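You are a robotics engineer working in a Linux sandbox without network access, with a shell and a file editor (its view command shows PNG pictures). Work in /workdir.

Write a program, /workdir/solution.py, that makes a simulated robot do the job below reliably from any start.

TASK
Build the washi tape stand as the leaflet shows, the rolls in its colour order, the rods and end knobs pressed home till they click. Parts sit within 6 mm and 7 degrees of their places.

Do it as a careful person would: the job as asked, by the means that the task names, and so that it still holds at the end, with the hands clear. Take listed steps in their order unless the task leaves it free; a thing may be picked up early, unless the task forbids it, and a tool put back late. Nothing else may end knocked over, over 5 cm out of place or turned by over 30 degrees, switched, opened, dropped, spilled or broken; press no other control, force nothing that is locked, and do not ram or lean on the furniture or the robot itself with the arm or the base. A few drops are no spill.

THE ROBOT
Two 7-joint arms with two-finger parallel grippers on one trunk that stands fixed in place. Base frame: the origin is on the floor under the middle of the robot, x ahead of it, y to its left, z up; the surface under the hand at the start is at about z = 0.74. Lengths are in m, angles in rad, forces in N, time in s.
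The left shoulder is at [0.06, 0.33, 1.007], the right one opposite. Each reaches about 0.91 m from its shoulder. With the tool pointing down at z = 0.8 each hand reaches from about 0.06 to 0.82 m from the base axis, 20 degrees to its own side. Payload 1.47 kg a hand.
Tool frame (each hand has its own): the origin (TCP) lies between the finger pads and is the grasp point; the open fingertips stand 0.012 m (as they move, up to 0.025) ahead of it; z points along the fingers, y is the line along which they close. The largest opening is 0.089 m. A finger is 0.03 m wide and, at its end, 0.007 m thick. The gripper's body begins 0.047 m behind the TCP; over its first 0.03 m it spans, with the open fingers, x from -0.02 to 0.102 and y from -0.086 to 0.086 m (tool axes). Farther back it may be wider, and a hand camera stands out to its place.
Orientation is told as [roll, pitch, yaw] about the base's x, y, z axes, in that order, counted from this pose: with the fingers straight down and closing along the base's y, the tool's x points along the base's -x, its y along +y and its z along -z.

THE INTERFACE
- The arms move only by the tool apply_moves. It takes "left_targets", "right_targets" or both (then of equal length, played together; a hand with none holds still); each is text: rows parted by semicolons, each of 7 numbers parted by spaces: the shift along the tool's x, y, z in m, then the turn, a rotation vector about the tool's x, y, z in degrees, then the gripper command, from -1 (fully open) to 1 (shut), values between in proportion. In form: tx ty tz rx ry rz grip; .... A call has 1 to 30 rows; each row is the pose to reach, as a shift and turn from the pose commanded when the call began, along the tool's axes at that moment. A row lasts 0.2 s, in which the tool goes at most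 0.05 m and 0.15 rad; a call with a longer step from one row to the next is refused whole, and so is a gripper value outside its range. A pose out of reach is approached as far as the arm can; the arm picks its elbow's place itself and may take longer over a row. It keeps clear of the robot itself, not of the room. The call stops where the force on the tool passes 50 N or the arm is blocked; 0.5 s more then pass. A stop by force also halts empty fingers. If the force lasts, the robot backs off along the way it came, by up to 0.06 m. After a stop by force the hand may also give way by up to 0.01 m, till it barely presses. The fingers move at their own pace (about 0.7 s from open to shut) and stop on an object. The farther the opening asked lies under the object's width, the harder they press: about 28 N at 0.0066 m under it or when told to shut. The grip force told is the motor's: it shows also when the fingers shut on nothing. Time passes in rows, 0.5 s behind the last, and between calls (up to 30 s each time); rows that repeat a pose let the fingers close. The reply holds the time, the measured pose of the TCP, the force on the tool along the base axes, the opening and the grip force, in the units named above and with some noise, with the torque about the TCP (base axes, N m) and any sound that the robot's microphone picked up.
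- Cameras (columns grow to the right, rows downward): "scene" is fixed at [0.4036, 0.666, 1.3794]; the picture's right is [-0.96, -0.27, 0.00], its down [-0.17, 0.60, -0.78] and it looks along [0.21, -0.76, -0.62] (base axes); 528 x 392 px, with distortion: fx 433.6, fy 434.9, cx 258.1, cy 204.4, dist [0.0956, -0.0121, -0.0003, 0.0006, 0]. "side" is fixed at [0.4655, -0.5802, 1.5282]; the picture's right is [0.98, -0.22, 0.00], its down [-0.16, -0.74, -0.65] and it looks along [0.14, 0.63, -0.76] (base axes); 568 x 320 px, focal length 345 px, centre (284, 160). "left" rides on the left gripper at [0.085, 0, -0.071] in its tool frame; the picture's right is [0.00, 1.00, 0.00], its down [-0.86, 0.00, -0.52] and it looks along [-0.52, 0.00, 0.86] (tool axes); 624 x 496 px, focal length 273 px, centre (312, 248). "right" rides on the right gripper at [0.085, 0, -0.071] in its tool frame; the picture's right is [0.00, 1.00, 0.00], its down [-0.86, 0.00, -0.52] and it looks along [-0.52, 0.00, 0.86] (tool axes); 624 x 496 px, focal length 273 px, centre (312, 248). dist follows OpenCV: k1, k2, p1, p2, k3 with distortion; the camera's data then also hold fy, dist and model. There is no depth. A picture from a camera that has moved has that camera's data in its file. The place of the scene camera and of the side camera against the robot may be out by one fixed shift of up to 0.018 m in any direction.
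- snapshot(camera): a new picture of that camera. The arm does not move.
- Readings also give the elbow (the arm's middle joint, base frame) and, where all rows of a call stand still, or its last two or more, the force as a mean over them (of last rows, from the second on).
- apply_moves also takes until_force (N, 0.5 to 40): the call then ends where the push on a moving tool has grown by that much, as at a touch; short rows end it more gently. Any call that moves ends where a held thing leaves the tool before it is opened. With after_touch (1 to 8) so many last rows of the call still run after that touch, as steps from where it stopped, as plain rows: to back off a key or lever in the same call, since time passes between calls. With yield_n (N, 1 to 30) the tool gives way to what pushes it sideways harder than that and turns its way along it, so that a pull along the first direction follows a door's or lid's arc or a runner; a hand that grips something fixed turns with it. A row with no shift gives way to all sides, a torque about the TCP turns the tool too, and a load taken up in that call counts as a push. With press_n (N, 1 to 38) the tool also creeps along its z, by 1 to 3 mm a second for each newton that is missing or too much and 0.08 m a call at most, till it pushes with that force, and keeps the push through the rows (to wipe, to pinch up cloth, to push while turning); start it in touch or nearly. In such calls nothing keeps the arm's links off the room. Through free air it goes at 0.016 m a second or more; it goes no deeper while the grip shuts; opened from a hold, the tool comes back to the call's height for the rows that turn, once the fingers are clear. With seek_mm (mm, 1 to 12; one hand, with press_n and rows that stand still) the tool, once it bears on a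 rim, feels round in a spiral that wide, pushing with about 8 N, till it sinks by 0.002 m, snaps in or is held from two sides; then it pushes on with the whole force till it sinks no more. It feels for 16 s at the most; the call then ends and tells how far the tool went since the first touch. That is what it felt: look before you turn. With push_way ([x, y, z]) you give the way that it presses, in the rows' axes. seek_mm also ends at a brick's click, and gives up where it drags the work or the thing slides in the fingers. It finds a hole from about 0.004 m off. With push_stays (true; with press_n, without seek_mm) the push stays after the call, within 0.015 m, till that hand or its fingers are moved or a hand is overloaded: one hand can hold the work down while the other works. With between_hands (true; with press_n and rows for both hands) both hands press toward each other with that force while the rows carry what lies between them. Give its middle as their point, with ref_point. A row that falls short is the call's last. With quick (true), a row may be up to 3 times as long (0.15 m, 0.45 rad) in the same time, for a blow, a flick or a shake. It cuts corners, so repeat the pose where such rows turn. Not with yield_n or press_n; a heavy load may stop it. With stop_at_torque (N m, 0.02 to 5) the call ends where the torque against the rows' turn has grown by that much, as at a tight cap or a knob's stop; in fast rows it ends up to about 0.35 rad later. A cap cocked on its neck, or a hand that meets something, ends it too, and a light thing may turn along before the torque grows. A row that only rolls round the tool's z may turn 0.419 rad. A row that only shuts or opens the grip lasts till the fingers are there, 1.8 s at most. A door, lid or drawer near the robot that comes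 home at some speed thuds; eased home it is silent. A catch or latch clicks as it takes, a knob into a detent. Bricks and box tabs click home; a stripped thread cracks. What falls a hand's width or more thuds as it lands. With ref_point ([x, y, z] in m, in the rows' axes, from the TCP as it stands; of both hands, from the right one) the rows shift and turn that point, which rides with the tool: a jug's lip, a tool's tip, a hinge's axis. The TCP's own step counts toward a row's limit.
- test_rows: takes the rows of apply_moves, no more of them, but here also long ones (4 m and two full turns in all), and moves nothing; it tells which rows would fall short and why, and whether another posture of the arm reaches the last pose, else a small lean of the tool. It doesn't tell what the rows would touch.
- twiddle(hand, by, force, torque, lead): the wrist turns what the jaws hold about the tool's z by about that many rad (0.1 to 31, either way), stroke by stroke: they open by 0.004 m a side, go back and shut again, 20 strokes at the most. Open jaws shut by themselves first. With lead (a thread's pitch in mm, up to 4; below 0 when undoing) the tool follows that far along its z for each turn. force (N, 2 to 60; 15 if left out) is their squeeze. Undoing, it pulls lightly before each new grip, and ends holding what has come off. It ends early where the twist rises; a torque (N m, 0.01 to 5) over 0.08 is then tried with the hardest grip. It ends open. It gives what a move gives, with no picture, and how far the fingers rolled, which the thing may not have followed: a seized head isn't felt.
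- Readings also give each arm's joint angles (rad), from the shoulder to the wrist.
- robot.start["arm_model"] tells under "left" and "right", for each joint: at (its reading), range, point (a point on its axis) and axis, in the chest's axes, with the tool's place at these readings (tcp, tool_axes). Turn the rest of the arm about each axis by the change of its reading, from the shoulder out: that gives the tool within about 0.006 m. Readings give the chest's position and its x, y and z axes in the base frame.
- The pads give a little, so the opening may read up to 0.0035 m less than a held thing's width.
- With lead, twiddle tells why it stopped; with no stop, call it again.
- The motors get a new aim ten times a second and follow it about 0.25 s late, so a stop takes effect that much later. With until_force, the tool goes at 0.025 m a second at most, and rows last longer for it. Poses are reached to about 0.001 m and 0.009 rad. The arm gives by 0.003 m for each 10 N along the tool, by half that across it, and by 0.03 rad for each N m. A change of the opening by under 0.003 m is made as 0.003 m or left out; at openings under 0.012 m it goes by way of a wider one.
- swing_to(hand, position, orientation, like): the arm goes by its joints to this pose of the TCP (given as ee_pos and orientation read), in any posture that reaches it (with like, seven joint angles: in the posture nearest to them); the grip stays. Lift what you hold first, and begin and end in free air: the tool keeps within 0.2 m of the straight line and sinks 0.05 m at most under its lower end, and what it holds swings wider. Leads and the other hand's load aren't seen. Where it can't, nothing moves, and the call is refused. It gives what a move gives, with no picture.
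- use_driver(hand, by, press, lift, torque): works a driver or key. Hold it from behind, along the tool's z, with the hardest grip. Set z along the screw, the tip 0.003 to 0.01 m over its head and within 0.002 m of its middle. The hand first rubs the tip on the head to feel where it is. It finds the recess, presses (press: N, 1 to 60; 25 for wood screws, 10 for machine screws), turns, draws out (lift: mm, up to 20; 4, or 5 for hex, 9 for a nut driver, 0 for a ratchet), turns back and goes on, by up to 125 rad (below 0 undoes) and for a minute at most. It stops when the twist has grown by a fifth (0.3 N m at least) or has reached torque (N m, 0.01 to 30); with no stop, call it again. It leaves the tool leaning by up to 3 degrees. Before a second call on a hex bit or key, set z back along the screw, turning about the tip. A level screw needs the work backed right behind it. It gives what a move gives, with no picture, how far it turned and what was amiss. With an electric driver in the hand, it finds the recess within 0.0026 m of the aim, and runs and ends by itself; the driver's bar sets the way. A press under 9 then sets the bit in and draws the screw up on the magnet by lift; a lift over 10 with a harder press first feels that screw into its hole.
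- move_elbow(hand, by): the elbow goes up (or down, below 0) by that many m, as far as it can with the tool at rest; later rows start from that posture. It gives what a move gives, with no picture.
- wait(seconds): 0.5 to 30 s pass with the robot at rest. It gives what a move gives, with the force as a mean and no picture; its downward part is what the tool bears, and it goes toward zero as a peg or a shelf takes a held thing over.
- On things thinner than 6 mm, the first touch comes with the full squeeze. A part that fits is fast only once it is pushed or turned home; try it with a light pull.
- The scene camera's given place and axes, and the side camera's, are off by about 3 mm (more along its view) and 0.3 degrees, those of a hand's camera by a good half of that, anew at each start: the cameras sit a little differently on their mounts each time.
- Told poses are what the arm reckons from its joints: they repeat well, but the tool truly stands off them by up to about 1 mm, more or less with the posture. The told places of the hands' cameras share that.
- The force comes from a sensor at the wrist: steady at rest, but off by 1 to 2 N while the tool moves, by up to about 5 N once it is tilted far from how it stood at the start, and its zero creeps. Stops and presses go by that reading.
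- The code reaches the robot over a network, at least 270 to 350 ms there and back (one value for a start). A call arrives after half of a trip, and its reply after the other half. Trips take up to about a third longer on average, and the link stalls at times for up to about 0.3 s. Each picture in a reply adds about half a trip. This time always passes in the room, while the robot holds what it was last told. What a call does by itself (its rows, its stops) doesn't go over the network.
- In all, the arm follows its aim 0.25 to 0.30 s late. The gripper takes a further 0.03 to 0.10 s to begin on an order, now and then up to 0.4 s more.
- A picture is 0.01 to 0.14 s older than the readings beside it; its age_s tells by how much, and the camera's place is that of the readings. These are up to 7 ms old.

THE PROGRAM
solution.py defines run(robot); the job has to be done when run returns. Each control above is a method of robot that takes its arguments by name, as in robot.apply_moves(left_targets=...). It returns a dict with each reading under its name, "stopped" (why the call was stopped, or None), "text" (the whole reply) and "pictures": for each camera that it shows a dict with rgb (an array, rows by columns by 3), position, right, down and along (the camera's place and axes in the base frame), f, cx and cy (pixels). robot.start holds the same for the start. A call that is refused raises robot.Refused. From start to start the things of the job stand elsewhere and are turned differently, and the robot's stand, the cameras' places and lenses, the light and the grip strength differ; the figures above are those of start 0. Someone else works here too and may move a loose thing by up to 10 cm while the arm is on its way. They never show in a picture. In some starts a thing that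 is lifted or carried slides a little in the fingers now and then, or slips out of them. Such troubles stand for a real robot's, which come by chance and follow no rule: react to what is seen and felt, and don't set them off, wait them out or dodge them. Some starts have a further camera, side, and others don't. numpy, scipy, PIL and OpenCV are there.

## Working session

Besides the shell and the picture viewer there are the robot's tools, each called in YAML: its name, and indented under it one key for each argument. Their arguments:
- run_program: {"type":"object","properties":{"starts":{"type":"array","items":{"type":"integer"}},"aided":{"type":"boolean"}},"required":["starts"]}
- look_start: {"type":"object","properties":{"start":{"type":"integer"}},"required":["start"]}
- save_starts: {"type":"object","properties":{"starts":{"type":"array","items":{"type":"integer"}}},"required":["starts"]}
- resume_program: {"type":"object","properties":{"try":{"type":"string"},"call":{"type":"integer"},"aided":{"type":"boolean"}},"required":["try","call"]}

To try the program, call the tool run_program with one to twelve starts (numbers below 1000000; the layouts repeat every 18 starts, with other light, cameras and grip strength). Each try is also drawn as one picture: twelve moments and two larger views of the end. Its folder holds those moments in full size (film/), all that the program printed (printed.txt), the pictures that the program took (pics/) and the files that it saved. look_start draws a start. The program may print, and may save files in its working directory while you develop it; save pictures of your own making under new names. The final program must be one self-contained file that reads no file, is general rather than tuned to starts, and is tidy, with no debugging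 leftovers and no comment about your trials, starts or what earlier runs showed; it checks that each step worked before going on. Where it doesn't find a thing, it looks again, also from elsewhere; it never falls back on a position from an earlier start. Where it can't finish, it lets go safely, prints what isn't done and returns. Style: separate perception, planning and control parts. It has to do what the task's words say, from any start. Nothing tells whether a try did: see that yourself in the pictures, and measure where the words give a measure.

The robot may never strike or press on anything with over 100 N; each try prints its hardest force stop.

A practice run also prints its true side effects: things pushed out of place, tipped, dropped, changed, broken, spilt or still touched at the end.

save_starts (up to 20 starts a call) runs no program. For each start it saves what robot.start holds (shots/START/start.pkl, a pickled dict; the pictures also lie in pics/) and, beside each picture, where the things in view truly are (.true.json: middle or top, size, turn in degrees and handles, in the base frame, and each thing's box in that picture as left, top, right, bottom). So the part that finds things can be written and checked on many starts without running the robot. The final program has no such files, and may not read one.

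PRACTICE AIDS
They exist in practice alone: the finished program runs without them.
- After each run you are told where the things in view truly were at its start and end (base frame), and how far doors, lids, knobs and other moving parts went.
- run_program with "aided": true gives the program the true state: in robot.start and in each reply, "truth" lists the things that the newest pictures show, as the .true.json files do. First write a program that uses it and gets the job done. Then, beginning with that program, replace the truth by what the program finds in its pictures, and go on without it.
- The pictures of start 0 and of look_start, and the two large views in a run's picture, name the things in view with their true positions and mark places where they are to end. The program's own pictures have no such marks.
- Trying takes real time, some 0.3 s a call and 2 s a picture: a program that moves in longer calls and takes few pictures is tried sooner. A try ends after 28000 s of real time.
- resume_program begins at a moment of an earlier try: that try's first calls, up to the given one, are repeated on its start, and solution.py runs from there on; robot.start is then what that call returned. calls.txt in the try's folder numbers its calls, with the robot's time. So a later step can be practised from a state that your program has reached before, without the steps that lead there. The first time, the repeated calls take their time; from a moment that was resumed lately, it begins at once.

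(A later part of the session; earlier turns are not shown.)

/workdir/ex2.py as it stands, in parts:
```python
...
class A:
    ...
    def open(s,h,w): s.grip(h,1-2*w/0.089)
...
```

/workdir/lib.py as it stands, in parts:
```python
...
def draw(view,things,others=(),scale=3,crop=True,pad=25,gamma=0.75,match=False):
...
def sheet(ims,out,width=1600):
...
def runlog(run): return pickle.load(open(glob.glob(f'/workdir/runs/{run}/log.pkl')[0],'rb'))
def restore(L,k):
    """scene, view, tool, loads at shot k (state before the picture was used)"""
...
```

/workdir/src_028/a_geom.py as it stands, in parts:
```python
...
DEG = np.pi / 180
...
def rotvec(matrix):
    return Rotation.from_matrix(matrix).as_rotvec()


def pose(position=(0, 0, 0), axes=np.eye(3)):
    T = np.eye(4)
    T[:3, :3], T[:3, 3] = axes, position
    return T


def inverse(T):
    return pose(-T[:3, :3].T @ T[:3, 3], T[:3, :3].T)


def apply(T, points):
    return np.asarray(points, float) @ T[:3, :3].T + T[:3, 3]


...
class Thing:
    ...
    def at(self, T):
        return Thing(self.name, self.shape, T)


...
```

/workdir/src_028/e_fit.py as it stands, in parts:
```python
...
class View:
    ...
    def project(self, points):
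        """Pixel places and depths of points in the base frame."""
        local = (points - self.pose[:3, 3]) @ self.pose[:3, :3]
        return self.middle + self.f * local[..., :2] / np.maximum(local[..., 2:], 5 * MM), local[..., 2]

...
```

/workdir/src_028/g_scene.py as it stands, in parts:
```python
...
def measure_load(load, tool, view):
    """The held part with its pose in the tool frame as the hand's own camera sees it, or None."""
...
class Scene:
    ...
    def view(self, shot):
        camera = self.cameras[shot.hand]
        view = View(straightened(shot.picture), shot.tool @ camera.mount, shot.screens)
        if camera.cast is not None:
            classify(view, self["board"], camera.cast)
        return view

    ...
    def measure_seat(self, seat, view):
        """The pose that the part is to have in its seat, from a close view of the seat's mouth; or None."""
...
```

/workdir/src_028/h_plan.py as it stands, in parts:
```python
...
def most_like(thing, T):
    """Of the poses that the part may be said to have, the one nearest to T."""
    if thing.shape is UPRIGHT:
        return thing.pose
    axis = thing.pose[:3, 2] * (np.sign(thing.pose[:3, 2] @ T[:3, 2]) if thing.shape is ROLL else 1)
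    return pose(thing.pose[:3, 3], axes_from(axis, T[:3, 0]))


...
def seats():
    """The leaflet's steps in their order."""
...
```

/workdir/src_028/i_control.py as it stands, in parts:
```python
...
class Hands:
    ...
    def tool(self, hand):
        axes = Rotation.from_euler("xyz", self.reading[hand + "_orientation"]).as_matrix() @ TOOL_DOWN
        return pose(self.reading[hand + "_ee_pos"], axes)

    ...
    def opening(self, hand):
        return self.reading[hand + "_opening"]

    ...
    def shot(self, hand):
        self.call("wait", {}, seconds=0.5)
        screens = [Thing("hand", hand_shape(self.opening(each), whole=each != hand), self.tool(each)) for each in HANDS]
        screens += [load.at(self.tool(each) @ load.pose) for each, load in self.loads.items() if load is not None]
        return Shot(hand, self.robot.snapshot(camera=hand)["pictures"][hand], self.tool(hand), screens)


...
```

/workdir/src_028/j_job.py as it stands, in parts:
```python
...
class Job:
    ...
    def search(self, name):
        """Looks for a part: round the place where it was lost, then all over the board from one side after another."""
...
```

```bash
cd /workdir; cat > t45.py <<'E'
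from lib import *
import re
def vec(s): return np.array(list(map(float,s.split())))
data=[]
for f in sorted(glob.glob('runs/02[78]*/log.txt')):
    T=open(f).read().split('\n'); cur=None; run=f.split('/')[1]; L=runlog(run)
    for l in T:
        if l.startswith('enter'): cur=l[6:]
        if l.startswith('release') or l.startswith('lay_down'): cur=None
        if l.startswith('take'): first=None; nud=False; taking=True
        if 'TOUCH' in l and taking: nud=True
        if '-> take' in l: taking=False
        if not cur: continue
        if 'shot' in l:
            rows=[]; shot=int(l.split()[1]); first=first or shot
        m=re.search(r'R\[(.*?)\] e\[(.*?)\] o\S+ F\[(.*?)\]',l); ml=re.search(r'L\[(.*?)\]',l)
        if m: rows.append((vec(m.group(1)),vec(m.group(2)),vec(m.group(3)),ml and vec(ml.group(1)),'snap' in l))
        if 'feed gone' in l and float(l.split()[5])>16 and float(l.split()[3])>11:
            s=L['shots'][shot]; n=L['shots'][first]['state']['loads']['right'][1]
            data.append(dict(run=run,part=cur,shot=shot,first=first,nominal=n,nud=nud,rows=rows,s=s,start=L['states']['start']))
pickle.dump(data,open('data/entries.pkl','wb'))
print(len(data))
E
python3 t45.py; cat > t46.py <<'E'
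from lib import *
np.set_printoptions(precision=1,suppress=True,linewidth=220)
D=pickle.load(open('data/entries.pkl','rb'))
def ev(part,show=True):
  out=[]
  for d in D:
    if part not in d['part']: continue
    L=dict(shots=[d['s']],states=dict(start=d['start'])); sc,view,H,shot=restore(L,0)
    seat=next(s for s in seats() if s.part==d['part'])
    load=measure_load(H.loads['right'].at(d['nominal']),shot.tool,view); goal=sc.measure_seat(seat,view)
    goal=most_like(load.at(goal),shot.tool@load.pose)
    tg=(goal@inverse(load.pose))[:3,3]*1000; r=d['rows']; z=r[-1]; end=z[0]-(z[3]-r[1][3])*(1,1,0)+z[2]*0.0
    nom=load.at(d['nominal']); dl=(load.centre-nom.centre)*1000; dt=rotvec(load.pose[:3,:3]@nom.pose[:3,:3].T)/DEG
    lean=np.arcsin(nom.pose[2,2])/DEG
    out.append(end-tg)
    if show: print(d['run'][4:],'lean%4.0f'%lean,'N' if d['nud'] else ' ','dload',dl,'turn%5.1f'%dt[1],'goalz %.1f'%(goal[2,3]*1000),'need',end-tg,'F',z[2])
  out=np.array(out); print(part,'mean',out.mean(0),'sd',out.std(0))
if __name__=='__main__':
  for p in sys.argv[1:]: ev(p)
E
OMP_NUM_THREADS=1 python3 t46.py "short rod" "long rod"
```

```text
325
start100 lean -15   dload [0.3 0.  0.3] turn  0.3 goalz 879.8 need [ 0.4 -1.1  1.3] F [ 1.6 -0.4 -1.6]
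start101 lean -28   dload [ 2.8  0.  -0.6] turn  0.5 goalz 881.0 need [ 0.1 -2.9  1. ] F [ 2.5 -0.5 -0.6]
start102 lean  -0   dload [ 1.4 -0.  -0.8] turn  1.4 goalz 880.9 need [-0.1 -0.5  1.6] F [ 1.7  0.2 -3.8]
start104 lean  -0   dload [ 7.9  0.  -0.9] turn  1.0 goalz 880.5 need [-0.4 -0.6  1.7] F [ 4.2  0.9 -3.3]
start105 lean -15   dload [ 5.8  0.  -2.5] turn  1.0 goalz 880.7 need [-0.2 -1.7  1. ] F [ 3.6  0.4 -2.5]
start106 lean -15   dload [-0.4 -0.   0.3] turn  0.8 goalz 880.5 need [-0.  -1.9  1.4] F [ 2.7 -1.3  0.3]
start107 lean  -0   dload [ 0.9 -0.1  0.5] turn  0.3 goalz 880.5 need [-0.5 -0.1  1.5] F [ 4.9  1.5 -2.9]
start108 lean -15   dload [ 1.2  0.  -0.2] turn  1.2 goalz 882.6 need [-0.8  1.1  0.7] F [ 4.2 -2.1 -3.6]
start109 lean  -0   dload [2.8 0.1 4.3] turn -6.7 goalz 880.4 need [-0.6  1.4 -0.2] F [ 5.4 -1.8 -9.5]
start110 lean  -0   dload [-0.4  0.   0.3] turn  1.2 goalz 881.0 need [-0.5 -0.3  1.1] F [ 2.9 -1.7 -1.9]
start111 lean -15   dload [ 0.7 -0.  -1.5] turn  0.8 goalz 880.9 need [-0.3 -1.9  1.4] F [ 5.5  0.4 -3.5]
start112 lean -28   dload [ 0.9 -0.1 -0.5] turn  0.2 goalz 880.9 need [ 0.  -0.8  1.1] F [ 3.5 -1.  -0.3]
start113 lean -28   dload [-5.8 -0.   5.8] turn -0.0 goalz 881.5 need [-0.2  4.9 -1.5] F [ 0.1 -1.2 -3.8]
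start114 lean -15   dload [0.3 0.  0.8] turn  0.7 goalz 880.6 need [ 0.2 -1.9  1.9] F [ 0.6 -2.2  0.8]
start115 lean  -0   dload [-0.7 -0.   2.4] turn  2.3 goalz 881.0 need [-0.6 -0.9  2. ] F [ 1.1 -0.5 -1.9]
start116 lean -15   dload [ 1.7  0.  -1.4] turn  0.7 goalz 880.4 need [ 0.6 -1.9  2.2] F [ 0.7 -1.3 -0.5]
start117 lean  -0   dload [ 0.9 -0.1  0.5] turn  1.5 goalz 881.2 need [-0.4 -0.7  1.6] F [ 2.6  0.1 -1.9]
start118 lean -15   dload [ 1.6 -0.  -1.6] turn  0.3 goalz 880.8 need [ 0.1 -1.9  2. ] F [ 0.2 -0.9 -1.7]
start119 lean  -0   dload [ 1.3 -0.  -0.3] turn  0.5 goalz 881.1 need [-0.3 -0.6  2. ] F [ 2.7  0.6 -3.4]
start120 lean  -0   dload [ 0.5  0.  -0.1] turn  1.0 goalz 880.9 need [-0.  -0.3  2.7] F [ 1.6 -0.5 -1.8]
start121 lean -15   dload [ 1.1 -0.  -1.6] turn  0.7 goalz 880.4 need [-0.2 -1.4  2.5] F [ 4.  -0.8 -1.9]
start122 lean  -0   dload [ 0.3 -0.1 -0.1] turn  0.6 goalz 881.3 need [-0.6 -0.8  1.6] F [ 2.8  0.1 -1.6]
start123 lean -28   dload [ 0.6 -0.  -0.3] turn  0.6 goalz 881.0 need [-0.5 -1.1  1.1] F [ 3.2  0.5 -1.4]
short rod mean [-0.2 -0.7  1.4] sd [0.3 1.5 0.9]
start100 lean -15   dload [-0.  -0.  -0.5] turn -0.9 goalz 816.0 need [ 0.2 -0.   0.6] F [ 1.2  0.  -2.1]
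start101 lean -15   dload [-0.3  0.  -0.1] turn -0.1 goalz 816.0 need [-0.4 -0.9  1.7] F [ 2.5 -0.2 -1.6]
start102 lean -15   dload [-8.4 -0.   0.7] turn  0.0 goalz 816.0 need [-0.3 -0.6  2.1] F [ 1.4 -0.9 -1.3]
start104 lean -15   dload [ 0.1 -0.   2.7] turn  0.2 goalz 816.0 need [-0.4 -0.6  1.7] F [ 3.4  0.  -2.7]
start105 lean -15   dload [0.7 0.1 0.5] turn -0.2 goalz 816.0 need [-0.8 -0.2  1.9] F [ 4.3  1.4 -3.5]
start106 lean -15   dload [ 0.8  0.1 -1.7] turn -0.2 goalz 816.0 need [-0.3 -0.1  1.1] F [ 2.5 -0.1 -2.3]
start107 lean -15   dload [ 1.1 -0.1 -0.4] turn  0.1 goalz 816.0 need [-0.2 -0.2  1.3] F [ 3.6  0.6 -2.2]
start108 lean -15   dload [ 0.4  0.  -0.3] turn  0.2 goalz 816.0 need [0.3 0.  1.3] F [ 4.1 -0.5 -2.7]
start109 lean -15   dload [ 0.3  0.1 -0.9] turn  0.2 goalz 816.0 need [-0.5 -0.2  1.5] F [ 2.2 -0.8 -3.2]
start110 lean -15   dload [ 0.4  0.1 -0.6] turn  0.1 goalz 816.0 need [-0.8 -0.6  2.4] F [ 3.8 -0.2 -1.9]
start111 lean -15   dload [1.2 0.  0.5] turn  0.6 goalz 816.0 need [-0.7 -1.2  2.2] F [ 4.2 -0.3 -2.9]
start112 lean -15   dload [ 0.4  0.  -0.6] turn  0.7 goalz 816.0 need [-0.4 -0.2  0.9] F [ 3.  -1.  -1.3]
start113 lean -15   dload [ 1.5 -0.  -1.8] turn -0.5 goalz 816.0 need [0. 0. 2.] F [ 2.7 -0.4 -1.4]
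start114 lean -28   dload [ 0.4 -0.  -0. ] turn -0.0 goalz 815.7 need [ 0.2 -0.8  1.7] F [ 1.6 -0.8  0.5]
start115 lean -15   dload [ 0.6 -0.   0.8] turn  0.8 goalz 816.0 need [-0.2 -0.4  2. ] F [ 3.2 -0.5 -3.1]
start116 lean -28   dload [-0.5  0.1  0. ] turn -0.4 goalz 815.3 need [-0.1 -0.7  1.9] F [ 1.4  0.3 -0.3]
start117 lean -15   dload [0.3 0.  0.6] turn  0.0 goalz 816.0 need [-0.7 -0.5  1.2] F [ 2.5  0.7 -2.4]
start118 lean -15   dload [ 0.8  0.1 -1.8] turn -0.9 goalz 816.0 need [-0.1  0.2  1.9] F [ 0.5 -0.4 -1.3]
start119 lean -15   dload [ 0.4  0.  -0.8] turn -0.3 goalz 816.0 need [-0.7 -1.   2. ] F [ 3.  -0.3 -2.2]
start120 lean -15   dload [ 0.3 -0.  -0.9] turn -0.2 goalz 816.0 need [-0.4 -1.1  1.5] F [ 2.4  0.  -2.3]
start121 lean -15   dload [ 0.4  0.1 -0.1] turn  0.0 goalz 816.0 need [-0.8 -1.3  2. ] F [ 2.9  0.4 -2.5]
start122 lean -15   dload [ 0.8  0.  -0.1] turn  0.3 goalz 816.0 need [-0.7 -1.8  2.5] F [ 3.4  0.2 -3. ]
start123 lean -15   dload [ 0.8  0.1 -0.4] turn  0.0 goalz 816.0 need [-0.7  0.   1.6] F [ 3.3  0.9 -2.4]
long rod mean [-0.4 -0.5  1.7] sd [0.3 0.5 0.5]
```

```bash
cd /workdir; cat > t43.py <<'E'
from lib import *
ims=[]
for a in sys.argv[3:]:
    run,k=a.split(':'); L=runlog(run); sc,view,H,shot=restore(L,int(k))
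    seat=next(s for s in seats() if s.part==sys.argv[1])
    load=measure_load(H.loads['right'],shot.tool,view); held=load.at(shot.tool@load.pose); view.screens.pop()
    print(a,'load',load.pose[:3,3]*1000,load.pose[:3,2],'was',H.loads['right'].pose[:3,3]*1000,'open',H.opening('right'))
    sc_=int(sys.argv[2]); im=draw(view,[held],[],scale=sc_,crop=False,gamma=0.6)
    c=(view.project(held.centre)[0]*sc_).astype(int); r=85*sc_
    ims+=[x[max(c[1]-r,0):c[1]+r,max(c[0]-r//2,0):c[0]+r//2] for x in (im,)]
sheet(ims,'v/a.png',1850)
E
python3 t43.py "short rod" 7 028_start117:17 028_start115:19 028_start120:21; grep -B12 "shot 19 right" runs/028_start115/log.txt | cut -c1-150 | head -5;  awk '/== MOUNT short rod/{p=1} /enter short/{p=0} p' runs/028_start115/log.txt | cut -c1-150 | head -20
```

```text
028_start117:17 load [-24.2121  -0.1507  13.2549] [ 1.      0.0016 -0.0007] was [-26.       0.      14.8748] open 0.0236
028_start115:19 load [-24.5814  -0.1652  12.3916] [ 1.      0.0041 -0.005 ] was [-26.       0.      14.8748] open 0.0237
028_start120:21 load [-25.4509   0.0661  15.1543] [ 0.9998 -0.0024 -0.0179] was [-26.       0.      14.8748] open 0.0237
   117 262s apply R[346.3 168.7 835.8] e[0.2 0.0 -0.1] o24.1 F[-0.5 0.0 -0.2]   
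  -> take right short rod True cost 3.0 open 38 cpu1.3
   118 266s swing R[528.6 -33.4 1018.5] e[-0.2 -0.4 0.3] o23.7 F[0.0 0.1 0.0] q[0.59 0.27 -0.04 1.56 0.01 1.32 2.13] dq0.00  
   119 268s swing R[550.1 -15.1 908.4] e[-0.0 0.7 0.5] o23.7 F[0.2 0.3 -0.3] q[0.60 0.43 -0.03 1.65 0.02 1.07 2.13] dq0.00  
hold 0.125
== MOUNT short rod after call 106
fetch short rod 0.125
   107 240s apply L[549.6 57.6 821.8] e[-0.1 0.1 -0.2] o70.5 F[0.4 0.3 0.5]   
   108 242s apply L[549.7 107.7 871.8] e[0.2 0.7 0.3] o70.5 F[0.2 0.5 0.5]   
   109 245s swing L[300.0 560.5 1080.0] e[0.0 0.5 0.0] o70.5 F[0.0 0.2 0.4] q[-0.82 -0.49 0.04 2.18 0.02 1.45 1.57] dq0.01  
take right short rod
   110 247s apply R[547.8 -31.2 904.2] e[-0.3 0.1 -0.2] o38.7 F[-0.1 0.0 0.1]   
   111 250s swing R[577.5 -70.0 1059.5] e[-0.0 0.1 1.4] o38.7 F[0.1 0.5 0.1] q[0.39 0.08 0.01 1.80 0.26 0.93 1.60] dq0.11  
   112 252s swing R[346.6 169.4 845.6] e[-0.1 0.9 -0.3] o38.7 F[0.1 -0.1 0.0] q[1.06 0.48 -0.01 1.75 0.01 0.90 0.30] dq0.01  
   shot 17 right
  -> find short rod True [1.10] [343.0 165.8 761.0] moved[-0.7 0.1 -0.0]
   115 259s apply R[345.9 169.1 775.5] e[-0.2 0.4 -0.4] o38.7 F[0.1 -0.1 0.1]   
   116 260s apply R[345.8 168.9 775.2] e[-0.3 0.2 -0.7] o24.1 F[0.1 -0.1 0.1]   
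   117 262s apply R[346.3 168.7 835.8] e[0.2 0.0 -0.1] o24.1 F[-0.5 0.0 -0.2]   
  -> take right short rod True cost 3.0 open 38 cpu1.3
   118 266s swing R[528.6 -33.4 1018.5] e[-0.2 -0.4 0.3] o23.7 F[0.0 0.1 0.0] q[0.59 0.27 -0.04 1.56 0.01 1.32 2.13] dq0.00  
   119 268s swing R[550.1 -15.1 908.4] e[-0.0 0.7 0.5] o23.7 F[0.2 0.3 -0.3] q[0.60 0.43 -0.03 1.65 0.02 1.07 2.13] dq0.00  
hold 0.125
   120 269s apply L[300.2 560.4 1080.3] e[0.2 0.4 0.3] o70.5 F[0.5 0.4 0.5]   
   121 271s swing L[550.2 105.3 936.1] e[-0.3 -0.2 -0.2] o70.5 F[0.2 0.3 0.7] q[0.23 0.20 -0.07 2.03 0.97 1.02 1.15] dq0.02  
```

View /workdir/v/a.png

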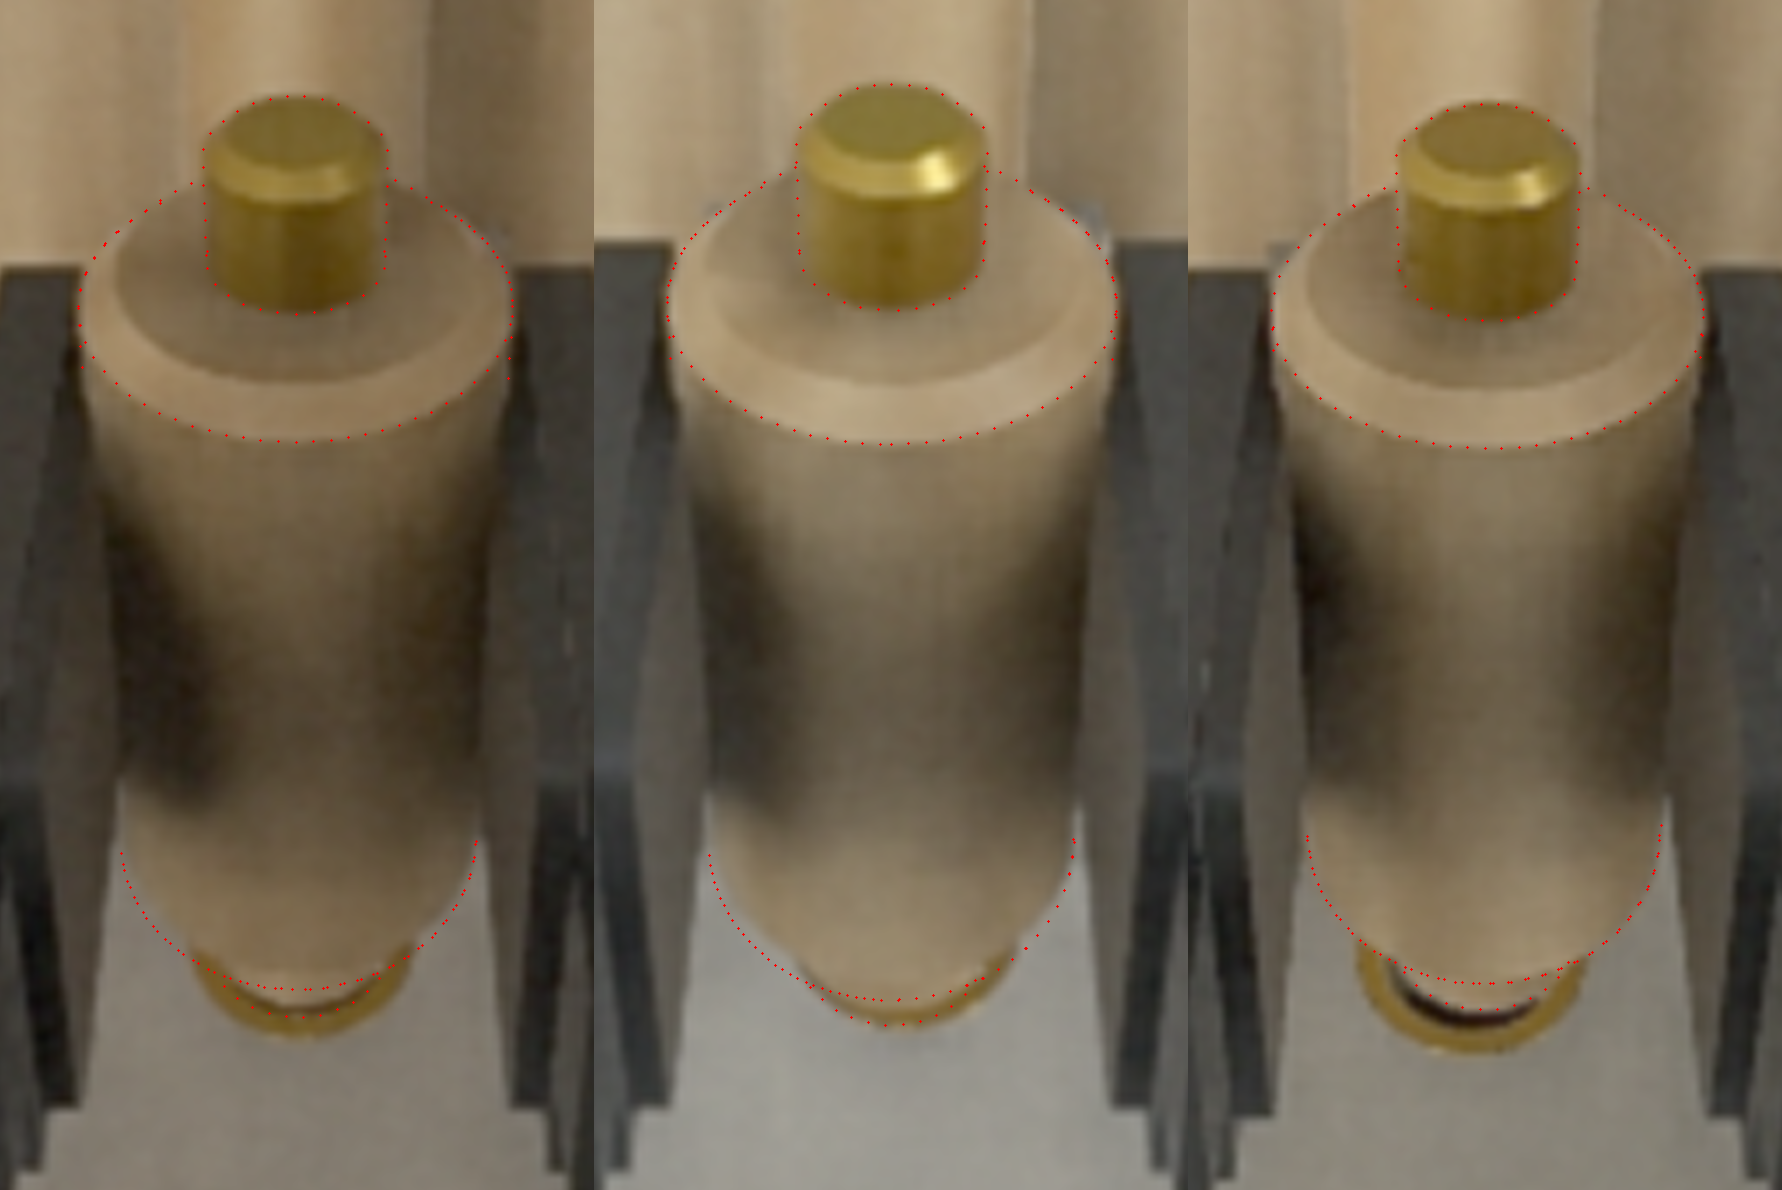

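```bash
cd /workdir; cat > t47.py <<'E'
from t46 import *
for d in D:
    if d['part']!='upright': continue
    L=dict(shots=[d['s']],states=dict(start=d['start'])); sc,view,H,shot=restore(L,0); seat=seats()[0]
    load=measure_load(H.loads['right'].at(d['nominal']),shot.tool,view); goal=sc.measure_seat(seat,view)
    tg=(goal@inverse(load.pose))[:3,3]*1000; r=d['rows']; z=r[-1]
    nom=load.at(d['nominal']); dl=(load.centre-nom.centre)*1000; dt=rotvec(load.pose[:3,:3]@nom.pose[:3,:3].T)/DEG
    foot=apply(shot.tool@load.pose,[0,0,0])-apply(shot.tool@nom.pose,[0,0,0])
    print(d['run'][4:],d['shot']-d['first'],'nom',nom.pose[:3,3]*1000,nom.pose[:3,2].round(1),'dload',dl,'turn%5.1f'%dt[1],'foot',foot*1000,'goal',goal[:3,3]*1000,'need',z[0]-tg,'F',z[2])
E
OMP_NUM_THREADS=1 python3 t47.py; awk '/enter upright/{p=1} /release/{p=0} p' runs/028_start112/log.txt | cut -c1-150 | grep -v measure_stand
```

```text
start100 0 nom [61.6  0.  59.9] [-0.9  0.  -0.5] dload [0.5 0.  4. ] turn  0.2 foot [-0.2  3.  -2.4] goal [449.3  49.3 754.7] need [-0.5 -0.   0.4] F [1.1 1.6 0.8]
start101 2 nom [96.3  0.  79.9] [-0.9  0.  -0.5] dload [ 0.  -0.  -0.3] turn  0.3 foot [ 0.1 -0.8  0.1] goal [500.2  98.4 755.8] need [-0.5 -0.5  0. ] F [ 1.6  1.6 -0.6]
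start102 0 nom [49.3  0.  78.4] [-0.7  0.  -0.7] dload [-0.3  0.   1.1] turn  0.5 foot [-0.3  0.3 -0.6] goal [450.1  48.7 755.5] need [-1.  -0.1  0.6] F [ 1.9  2.6 -1.1]
start104 0 nom [61.6  0.  59.9] [-0.9  0.  -0.5] dload [ 0.3 -0.1  0.8] turn -0.2 foot [-0.   0.9 -0.6] goal [500.2 149.3 755.6] need [-0.5 -0.4  0.1] F [ 2.1  2.5 -0.6]
start105 0 nom [61.6  0.  59.9] [-0.9  0.  -0.5] dload [-0.9 -0.   0.1] turn  0.1 foot [0.  0.4 0.8] goal [499.9 198.5 755.6] need [0.2 0.1 0.3] F [0.2 0.4 0.6]
start106 0 nom [49.3  0.  78.4] [-0.7  0.  -0.7] dload [-0.4  0.   0.7] turn  0.3 foot [-0.2  0.4 -0.2] goal [450.   48.7 755.5] need [-0.7 -0.4  0.2] F [ 2.   2.1 -0.3]
start107 0 nom [-105.     0.    16.6] [ 1.  0. -0.] dload [-0.4 -0.   0.6] turn -0.2 foot [-0.1  0.3 -0.4] goal [599.7 197.6 755.7] need [-0.8 -0.5  0. ] F [1.9 1.6 0.8]
start108 0 nom [-85.    0.   16.6] [ 1.  0. -0.] dload [ 0.3 -0.  -0. ] turn -0.0 foot [ 0.1 -0.   0.3] goal [700.5  98.7 756. ] need [ 0.4 -0.3  0.6] F [ 0.4  0.4 -1.9]
start109 0 nom [-85.    0.   16.6] [ 1.  0. -0.] dload [-0.4 -0.   0.3] turn  0.2 foot [-0.1  0.5 -0.4] goal [450.3 147.9 754.7] need [-1.1 -0.8  0.5] F [0.6 2.2 0.3]
start110 0 nom [49.3  0.  78.4] [-0.7  0.  -0.7] dload [-0.7 -0.   0.9] turn  0.5 foot [ 0.2  0.4 -0.1] goal [550.3 148.3 755.8] need [-0.6  0.1  0.5] F [ 3.9  1.8 -0.3]
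start111 1 nom [-85.    0.   16.6] [ 1.  0. -0.] dload [0.2 0.  0.1] turn -0.3 foot [-0.3 -0.2  0.2] goal [549.7 149.2 755.4] need [-0.3 -0.3  0.6] F [5.4 2.4 0.1]
start112 5 nom [49.3  0.  78.4] [-0.7  0.  -0.7] dload [-0.   0.   1.5] turn  1.3 foot [-0.2 -0.6 -1. ] goal [700.1  99.5 755.5] need [-0.3 -0.6  0.1] F [3.6 2.6 0.5]
start113 0 nom [-69.4   0.   34.4] [ 1.   0.  -0.2] dload [ 0.1 -0.  -0.2] turn -0.0 foot [ 0.  -0.2  0.1] goal [600.6  97.9 755.5] need [-1.1 -0.2  0.3] F [1.  4.2 0.5]
start114 0 nom [78.9  0.  69.9] [-0.9  0.  -0.5] dload [-0.5 -0.   0.6] turn -0.0 foot [0.2 0.9 0.2] goal [600.1  -0.9 755.5] need [-0.3 -0.1  0.2] F [-0.3 -0.4  0.8]
start115 0 nom [61.6  0.  59.9] [-0.9  0.  -0.5] dload [-0.2  0.1  0.7] turn  0.2 foot [-0.3  0.5 -0.2] goal [550.1  48.3 756. ] need [-0.4  0.2  0. ] F [ 2.2  1.9 -0.3]
start116 0 nom [61.6  0.  59.9] [-0.9  0.  -0.5] dload [-0.2  0.1  0.7] turn  0.0 foot [-0.   0.6 -0.1] goal [449.5  -1.6 755.2] need [-0.7 -0.6  0.4] F [ 1.8  0.8 -0.7]
start117 0 nom [61.6  0.  59.9] [-0.9  0.  -0.5] dload [-0.4 -0.   0.3] turn  0.2 foot [-0.1  0.2  0.2] goal [450.1 148.8 755.6] need [-0.3  0.2  0.2] F [0.5 2.3 0. ]
start118 0 nom [49.3  0.  78.4] [-0.7  0.  -0.7] dload [-0.8  0.   1.2] turn  0.2 foot [-0.2  1.2 -0.3] goal [450.   49.7 755.9] need [-0.4 -0.2  0.2] F [ 1.2  2.5 -1.5]
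start119 0 nom [49.3  0.  78.4] [-0.7  0.  -0.7] dload [ 1.7 -0.  -0.5] turn  0.2 foot [-0.4 -1.9 -0.8] goal [500.4  99.6 755.4] need [-1.  -0.7  0.8] F [ 1.7  2.5 -0.8]
start120 0 nom [49.3  0.  78.4] [-0.7  0.  -0.7] dload [-0.4  0.1  0.5] turn  0.3 foot [-0.2  0.3 -0.1] goal [451.2  48.6 755.9] need [-1.  -0.5  0.3] F [ 2.6  2.8 -0.7]
start121 0 nom [-108.5    0.    42.7] [ 1.   0.  -0.2] dload [-0.4  0.1  0.2] turn  0.1 foot [ 0.   0.2 -0.4] goal [500.4 148.7 755.3] need [-0.9 -0.9  0.1] F [1.8 2.2 0.4]
start122 0 nom [61.6  0.  59.9] [-0.9  0.  -0.5] dload [-0.1 -0.1  0.2] turn -0.2 foot [0.3 0.5 0. ] goal [500.3 149.3 756.2] need [-1.  -0.7  0.1] F [ 2.5  2.1 -1.3]
start123 0 nom [61.6  0.  59.9] [-0.9  0.  -0.5] dload [ 0.1 -0.   0.9] turn  0.2 foot [ 0.2  0.4 -0.5] goal [500.7 198.4 755.5] need [-0.6 -0.5  0.5] F [ 1.5  2.1 -1.1]
enter upright
   shot 9 right
  -> load upright tries 1 best 0.67 d[1.3 0.4 0.7] t[-0.5 3.4 0.1]
  -> measure_seat upright base d[-2.0 0.2 3.2] t[-0.1 0.0 -0.0] s0.92 n229 cpu0.3
   40 86s apply R[699.9 78.5 873.2] e[-0.3 -0.1 -0.5] o49.9 F[1.9 1.6 0.4]   
   41 87s apply R[700.3 78.4 869.7] e[0.1 -0.1 2.0] o49.9 F[1.5 1.0 4.3]   
   42 88s apply R[700.6 78.3 869.6] e[0.4 -0.2 4.4] o49.9 F[0.8 0.8 6.2]   
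   43 89s apply R[701.1 78.5 869.4] e[1.1 0.1 6.7] o49.9 F[-0.4 -0.4 9.5]   
   44 90s apply R[700.2 78.1 869.6] e[0.2 -0.3 0.2] o49.9 F[2.2 1.9 2.3]   
  -> feed gone 3.9 of 29.0 aside [-0.2 -0.1 0.0] calls 4
   45 92s apply R[700.2 79.0 873.2] e[0.2 0.6 -0.6] o49.9 F[1.6 1.3 0.3]   
   46 93s apply R[700.4 78.9 873.1] e[0.4 0.5 -0.1] o49.9 F[1.8 1.4 0.5]   
  -> feed gone 3.7 of 3.9 aside [0.0 0.0 0.0] calls 2
   47 95s apply R[700.2 78.9 899.6] e[0.0 0.3 -0.1] o49.9 F[1.8 1.7 0.2]   
   48 96s apply L[300.2 560.1 1080.0] e[0.2 0.1 0.0] o88.7 F[-0.1 -0.1 -0.2]   
   shot 10 right
  -> load upright tries 2 best 0.66 d[-2.5 -0.2 1.8] t[-0.0 -4.9 -0.1]
  -> measure_seat upright base d[-2.0 0.1 3.6] t[-0.1 0.0 -0.0] s0.97 n273 cpu0.4
   51 100s apply R[700.7 76.1 875.6] e[0.7 -0.3 0.2] o49.9 F[1.5 1.4 0.5]   
   52 101s apply R[700.9 76.2 871.4] e[0.9 -0.2 2.0] o49.9 F[1.6 1.2 3.7]   
   53 102s apply R[701.2 76.2 871.3] e[1.2 -0.2 4.4] o49.9 F[0.6 0.6 6.0]   
   54 103s apply R[701.1 76.0 871.3] e[1.3 -0.3 6.9] o49.9 F[1.1 0.7 8.8]   
   55 104s apply R[700.0 75.9 871.4] e[0.1 -0.4 0.1] o49.9 F[2.3 1.7 2.1]   
  -> feed gone 4.3 of 29.0 aside [-0.1 -0.1 0.0] calls 4
   56 105s apply R[700.0 75.7 875.0] e[0.1 -0.6 -1.1] o49.9 F[1.6 1.0 0.1]   
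   57 106s apply R[699.7 75.7 874.7] e[-0.2 -0.6 -0.3] o49.9 F[1.6 1.4 0.4]   
  -> feed gone 3.6 of 4.3 aside [0.0 0.0 0.0] calls 2
   58 108s apply R[700.2 76.2 901.6] e[0.2 -0.2 0.2] o49.9 F[1.5 1.3 0.3]   
   59 109s apply L[300.2 560.1 1080.0] e[0.2 0.1 0.0] o88.7 F[-0.1 -0.1 0.1]   
   shot 11 right
  -> load upright tries 1 best 0.76 d[1.3 -0.2 -0.9] t[0.2 2.8 -0.2]
  -> measure_seat upright base d[-2.0 0.2 3.3] t[-0.1 0.0 -0.0] s0.92 n232 cpu0.3
   62 113s apply R[701.4 77.0 873.9] e[-0.1 -0.3 -0.5] o49.9 F[2.2 1.3 0.4]   
   63 114s apply R[700.7 77.0 868.6] e[-0.8 -0.3 0.2] o49.9 F[0.0 0.5 2.1]   
   64 115s apply R[700.7 76.6 868.2] e[-0.2 -0.5 5.8] o49.9 F[-2.2 -0.7 7.8]   
   65 117s apply R[700.8 76.9 868.2] e[-0.1 -0.2 0.0] o49.9 F[-0.9 0.5 2.3]   
  -> feed gone 5.9 of 29.0 aside [-0.5 -0.2 0.0] calls 3
   66 118s apply R[701.8 77.0 873.2] e[0.9 -0.1 -1.0] o49.9 F[1.5 1.3 0.0]   
   67 119s apply R[701.5 77.0 875.3] e[-0.1 -0.4 -0.3] o49.9 F[1.6 1.0 0.3]   
  -> feed gone 7.1 of 5.9 aside [0.6 0.2 -0.0] calls 2
   68 121s apply R[702.1 77.8 899.5] e[0.6 0.4 -0.9] o49.9 F[1.6 1.3 0.1]   
   69 122s apply L[300.2 560.1 1080.0] e[0.2 0.1 0.0] o88.7 F[0.1 -0.2 0.3]   
   shot 12 right
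  -> load upright tries 1 best 0.63 d[1.5 0.4 -1.2] t[-0.7 3.6 0.3]
  -> measure_seat upright base d[-2.0 0.2 3.1] t[-0.1 0.1 -0.0] s0.97 n231 cpu0.3
   72 126s apply R[700.8 79.4 873.2] e[0.6 -0.4 0.0] o49.9 F[1.3 1.7 0.7]   
   73 127s apply R[701.0 79.8 869.3] e[0.8 -0.0 2.1] o49.9 F[1.4 1.0 3.5]   
   74 128s apply R[701.3 79.9 869.0] e[1.1 0.1 7.8] o49.9 F[-1.2 -0.5 10.5]   
   75 130s apply R[700.2 79.9 869.3] e[-0.0 0.1 0.3] o49.9 F[2.4 1.8 2.4]   
  -> feed gone 4.3 of 29.0 aside [0.0 -0.0 0.0] calls 3
   76 131s apply R[700.1 79.6 872.6] e[-0.1 -0.2 -1.2] o49.9 F[1.6 1.4 0.3]   
   77 132s apply R[700.1 79.9 874.8] e[-0.1 0.1 -0.5] o49.9 F[1.6 1.4 0.4]   
   78 133s apply R[700.1 79.9 874.7] e[-0.1 0.1 -0.1] o49.9 F[1.7 1.4 0.1]   
  -> feed gone 5.5 of 4.3 aside [-0.1 -0.0 0.0] calls 3
   79 135s apply R[700.2 80.0 898.8] e[-0.0 0.1 -0.4] o49.9 F[1.5 1.3 0.2]   
   80 136s apply L[300.2 560.1 1080.0] e[0.2 0.1 0.0] o88.7 F[0.1 -0.2 0.2]   
   shot 13 right
  -> load upright tries 2 best 0.65 d[-2.9 -0.2 2.1] t[0.2 -5.5 -0.2]
  -> measure_seat upright base d[-2.0 0.2 3.5] t[-0.2 -0.1 -0.0] s0.96 n274 cpu0.3
   83 140s apply R[699.0 76.7 875.0] e[0.4 0.4 0.1] o49.9 F[1.5 1.1 0.0]   
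   84 141s apply R[699.5 76.7 870.9] e[0.9 0.4 2.0] o49.9 F[0.9 1.2 3.5]   
   85 142s apply R[699.7 76.7 870.8] e[1.1 0.4 4.4] o49.9 F[0.0 0.2 6.6]   
   86 143s apply R[699.6 76.5 870.8] e[1.3 0.4 6.9] o49.9 F[0.6 0.6 8.6]   
   87 144s apply R[699.1 76.5 871.0] e[0.8 0.4 0.2] o49.9 F[2.2 2.0 3.1]   
  -> feed gone 4.3 of 29.0 aside [-0.3 -0.2 0.0] calls 4
   88 146s apply R[698.7 76.2 874.6] e[0.4 0.1 -1.0] o49.9 F[1.4 1.2 0.2]   
   89 147s apply R[698.8 76.6 877.0] e[0.6 0.6 0.2] o49.9 F[1.4 1.4 -0.2]   
   90 148s apply R[698.8 76.6 876.6] e[0.6 0.6 -0.4] o49.9 F[1.4 1.4 -0.1]   
  -> feed gone 6.1 of 4.3 aside [-0.1 -0.1 0.0] calls 3
   91 150s apply R[698.6 76.3 900.3] e[0.0 -0.1 -0.6] o49.9 F[1.1 1.2 0.4]   
   92 151s apply L[300.1 560.1 1080.0] e[0.1 0.1 0.0] o88.7 F[-0.3 -0.5 0.2]   
   shot 14 right
  -> load upright tries 1 best 0.84 d[1.1 -0.2 -0.9] t[0.3 1.8 -0.1]
  -> measure_seat upright base d[-2.0 0.2 3.5] t[-0.1 0.0 -0.0] s0.94 n235 cpu0.3
   95 154s apply R[700.3 76.3 873.9] e[0.4 0.2 -0.5] o49.9 F[1.4 1.1 0.3]   
   96 156s apply R[700.0 77.1 868.7] e[0.1 1.0 0.3] o49.9 F[1.3 2.5 1.5]   
   97 157s apply R[699.8 77.2 861.2] e[-0.1 0.8 -1.2] o49.9 F[1.3 3.9 0.4]   
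   98 158s apply R[700.4 76.9 855.1] e[0.5 -0.2 -1.3] o49.9 F[1.6 2.6 -0.5]   
   99 159s apply R[700.3 76.9 850.2] e[0.4 -0.5 -0.2] o49.9 F[1.3 1.5 0.5]   
   100 160s apply R[700.6 76.9 846.5] e[0.7 -0.5 2.0] o49.9 F[0.7 0.6 3.9]   
   101 162s apply R[700.7 77.0 846.5] e[0.8 -0.3 4.1] o49.9 F[-0.5 -0.7 6.0]   
   102 163s apply R[700.6 76.7 846.4] e[1.2 -0.2 6.0] o49.9 F[0.2 0.0 7.5]   
   103 164s apply R[700.7 76.7 846.4] e[1.6 0.1 8.0] o49.9 F[-0.7 -0.4 9.8]   
   104 165s apply R[700.6 76.5 846.3] e[2.0 0.2 9.8] o49.9 F[0.8 0.3 11.3]   
   105 166s apply R[700.6 76.5 846.2] e[2.1 0.3 11.5] o49.9 F[-0.4 -0.4 13.4]   
   106 168s apply R[699.8 77.0 846.5] e[1.3 0.8 0.3] o49.9 F[3.6 2.6 0.5]   
  -> feed gone 27.8 of 29.0 aside [-1.4 0.1 -0.0] calls 11
```

```bash
cd /workdir; cat > t48.py <<'E'
from lib import *
ims=[]
for a in sys.argv[2:]:
    run,k=a.split(':'); L=runlog(run); sc,view,H,shot=restore(L,int(k))
    load=measure_load(H.loads['right'],shot.tool,view); held=load.at(shot.tool@load.pose); view.screens.pop()
    print(a,'load',load.pose[:3,3]*1000,load.pose[:3,2],'was',H.loads['right'].pose[:3,3]*1000,'open',H.opening('right'))
    im=draw(view,[held],[],scale=int(sys.argv[1]),crop=True,gamma=0.7); ims.append(im)
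sheet(ims,'v/a.png',1900)
E
grep -A1 "enter upright" runs/027_start101/log.txt runs/027_start111/log.txt; python3 t48.py 3 028_start112:9 028_start112:10 028_start112:14 027_start101:9
```

```text
runs/027_start101/log.txt:enter upright
runs/027_start101/log.txt-   shot 9 right
--
runs/027_start111/log.txt:enter upright
runs/027_start111/log.txt-   shot 11 right
028_start112:9 load [53.8525  0.9543 75.7412] [-0.7483 -0.0069 -0.6633] was [49.3467  0.     78.4244] open 0.0499
028_start112:10 load [46.7634  0.7264 82.2971] [-0.6887 -0.006  -0.7251] was [53.8525  0.9543 75.7412] open 0.0499
028_start112:14 load [50.5506  0.2165 78.6472] [-0.7233 -0.0021 -0.6905] was [47.6898  0.8419 81.3269] open 0.0499
027_start101:9 load [97.5467  0.4661 77.3533] [-0.8759 -0.0028 -0.4825] was [96.2532  0.     79.8669] open 0.0501
```

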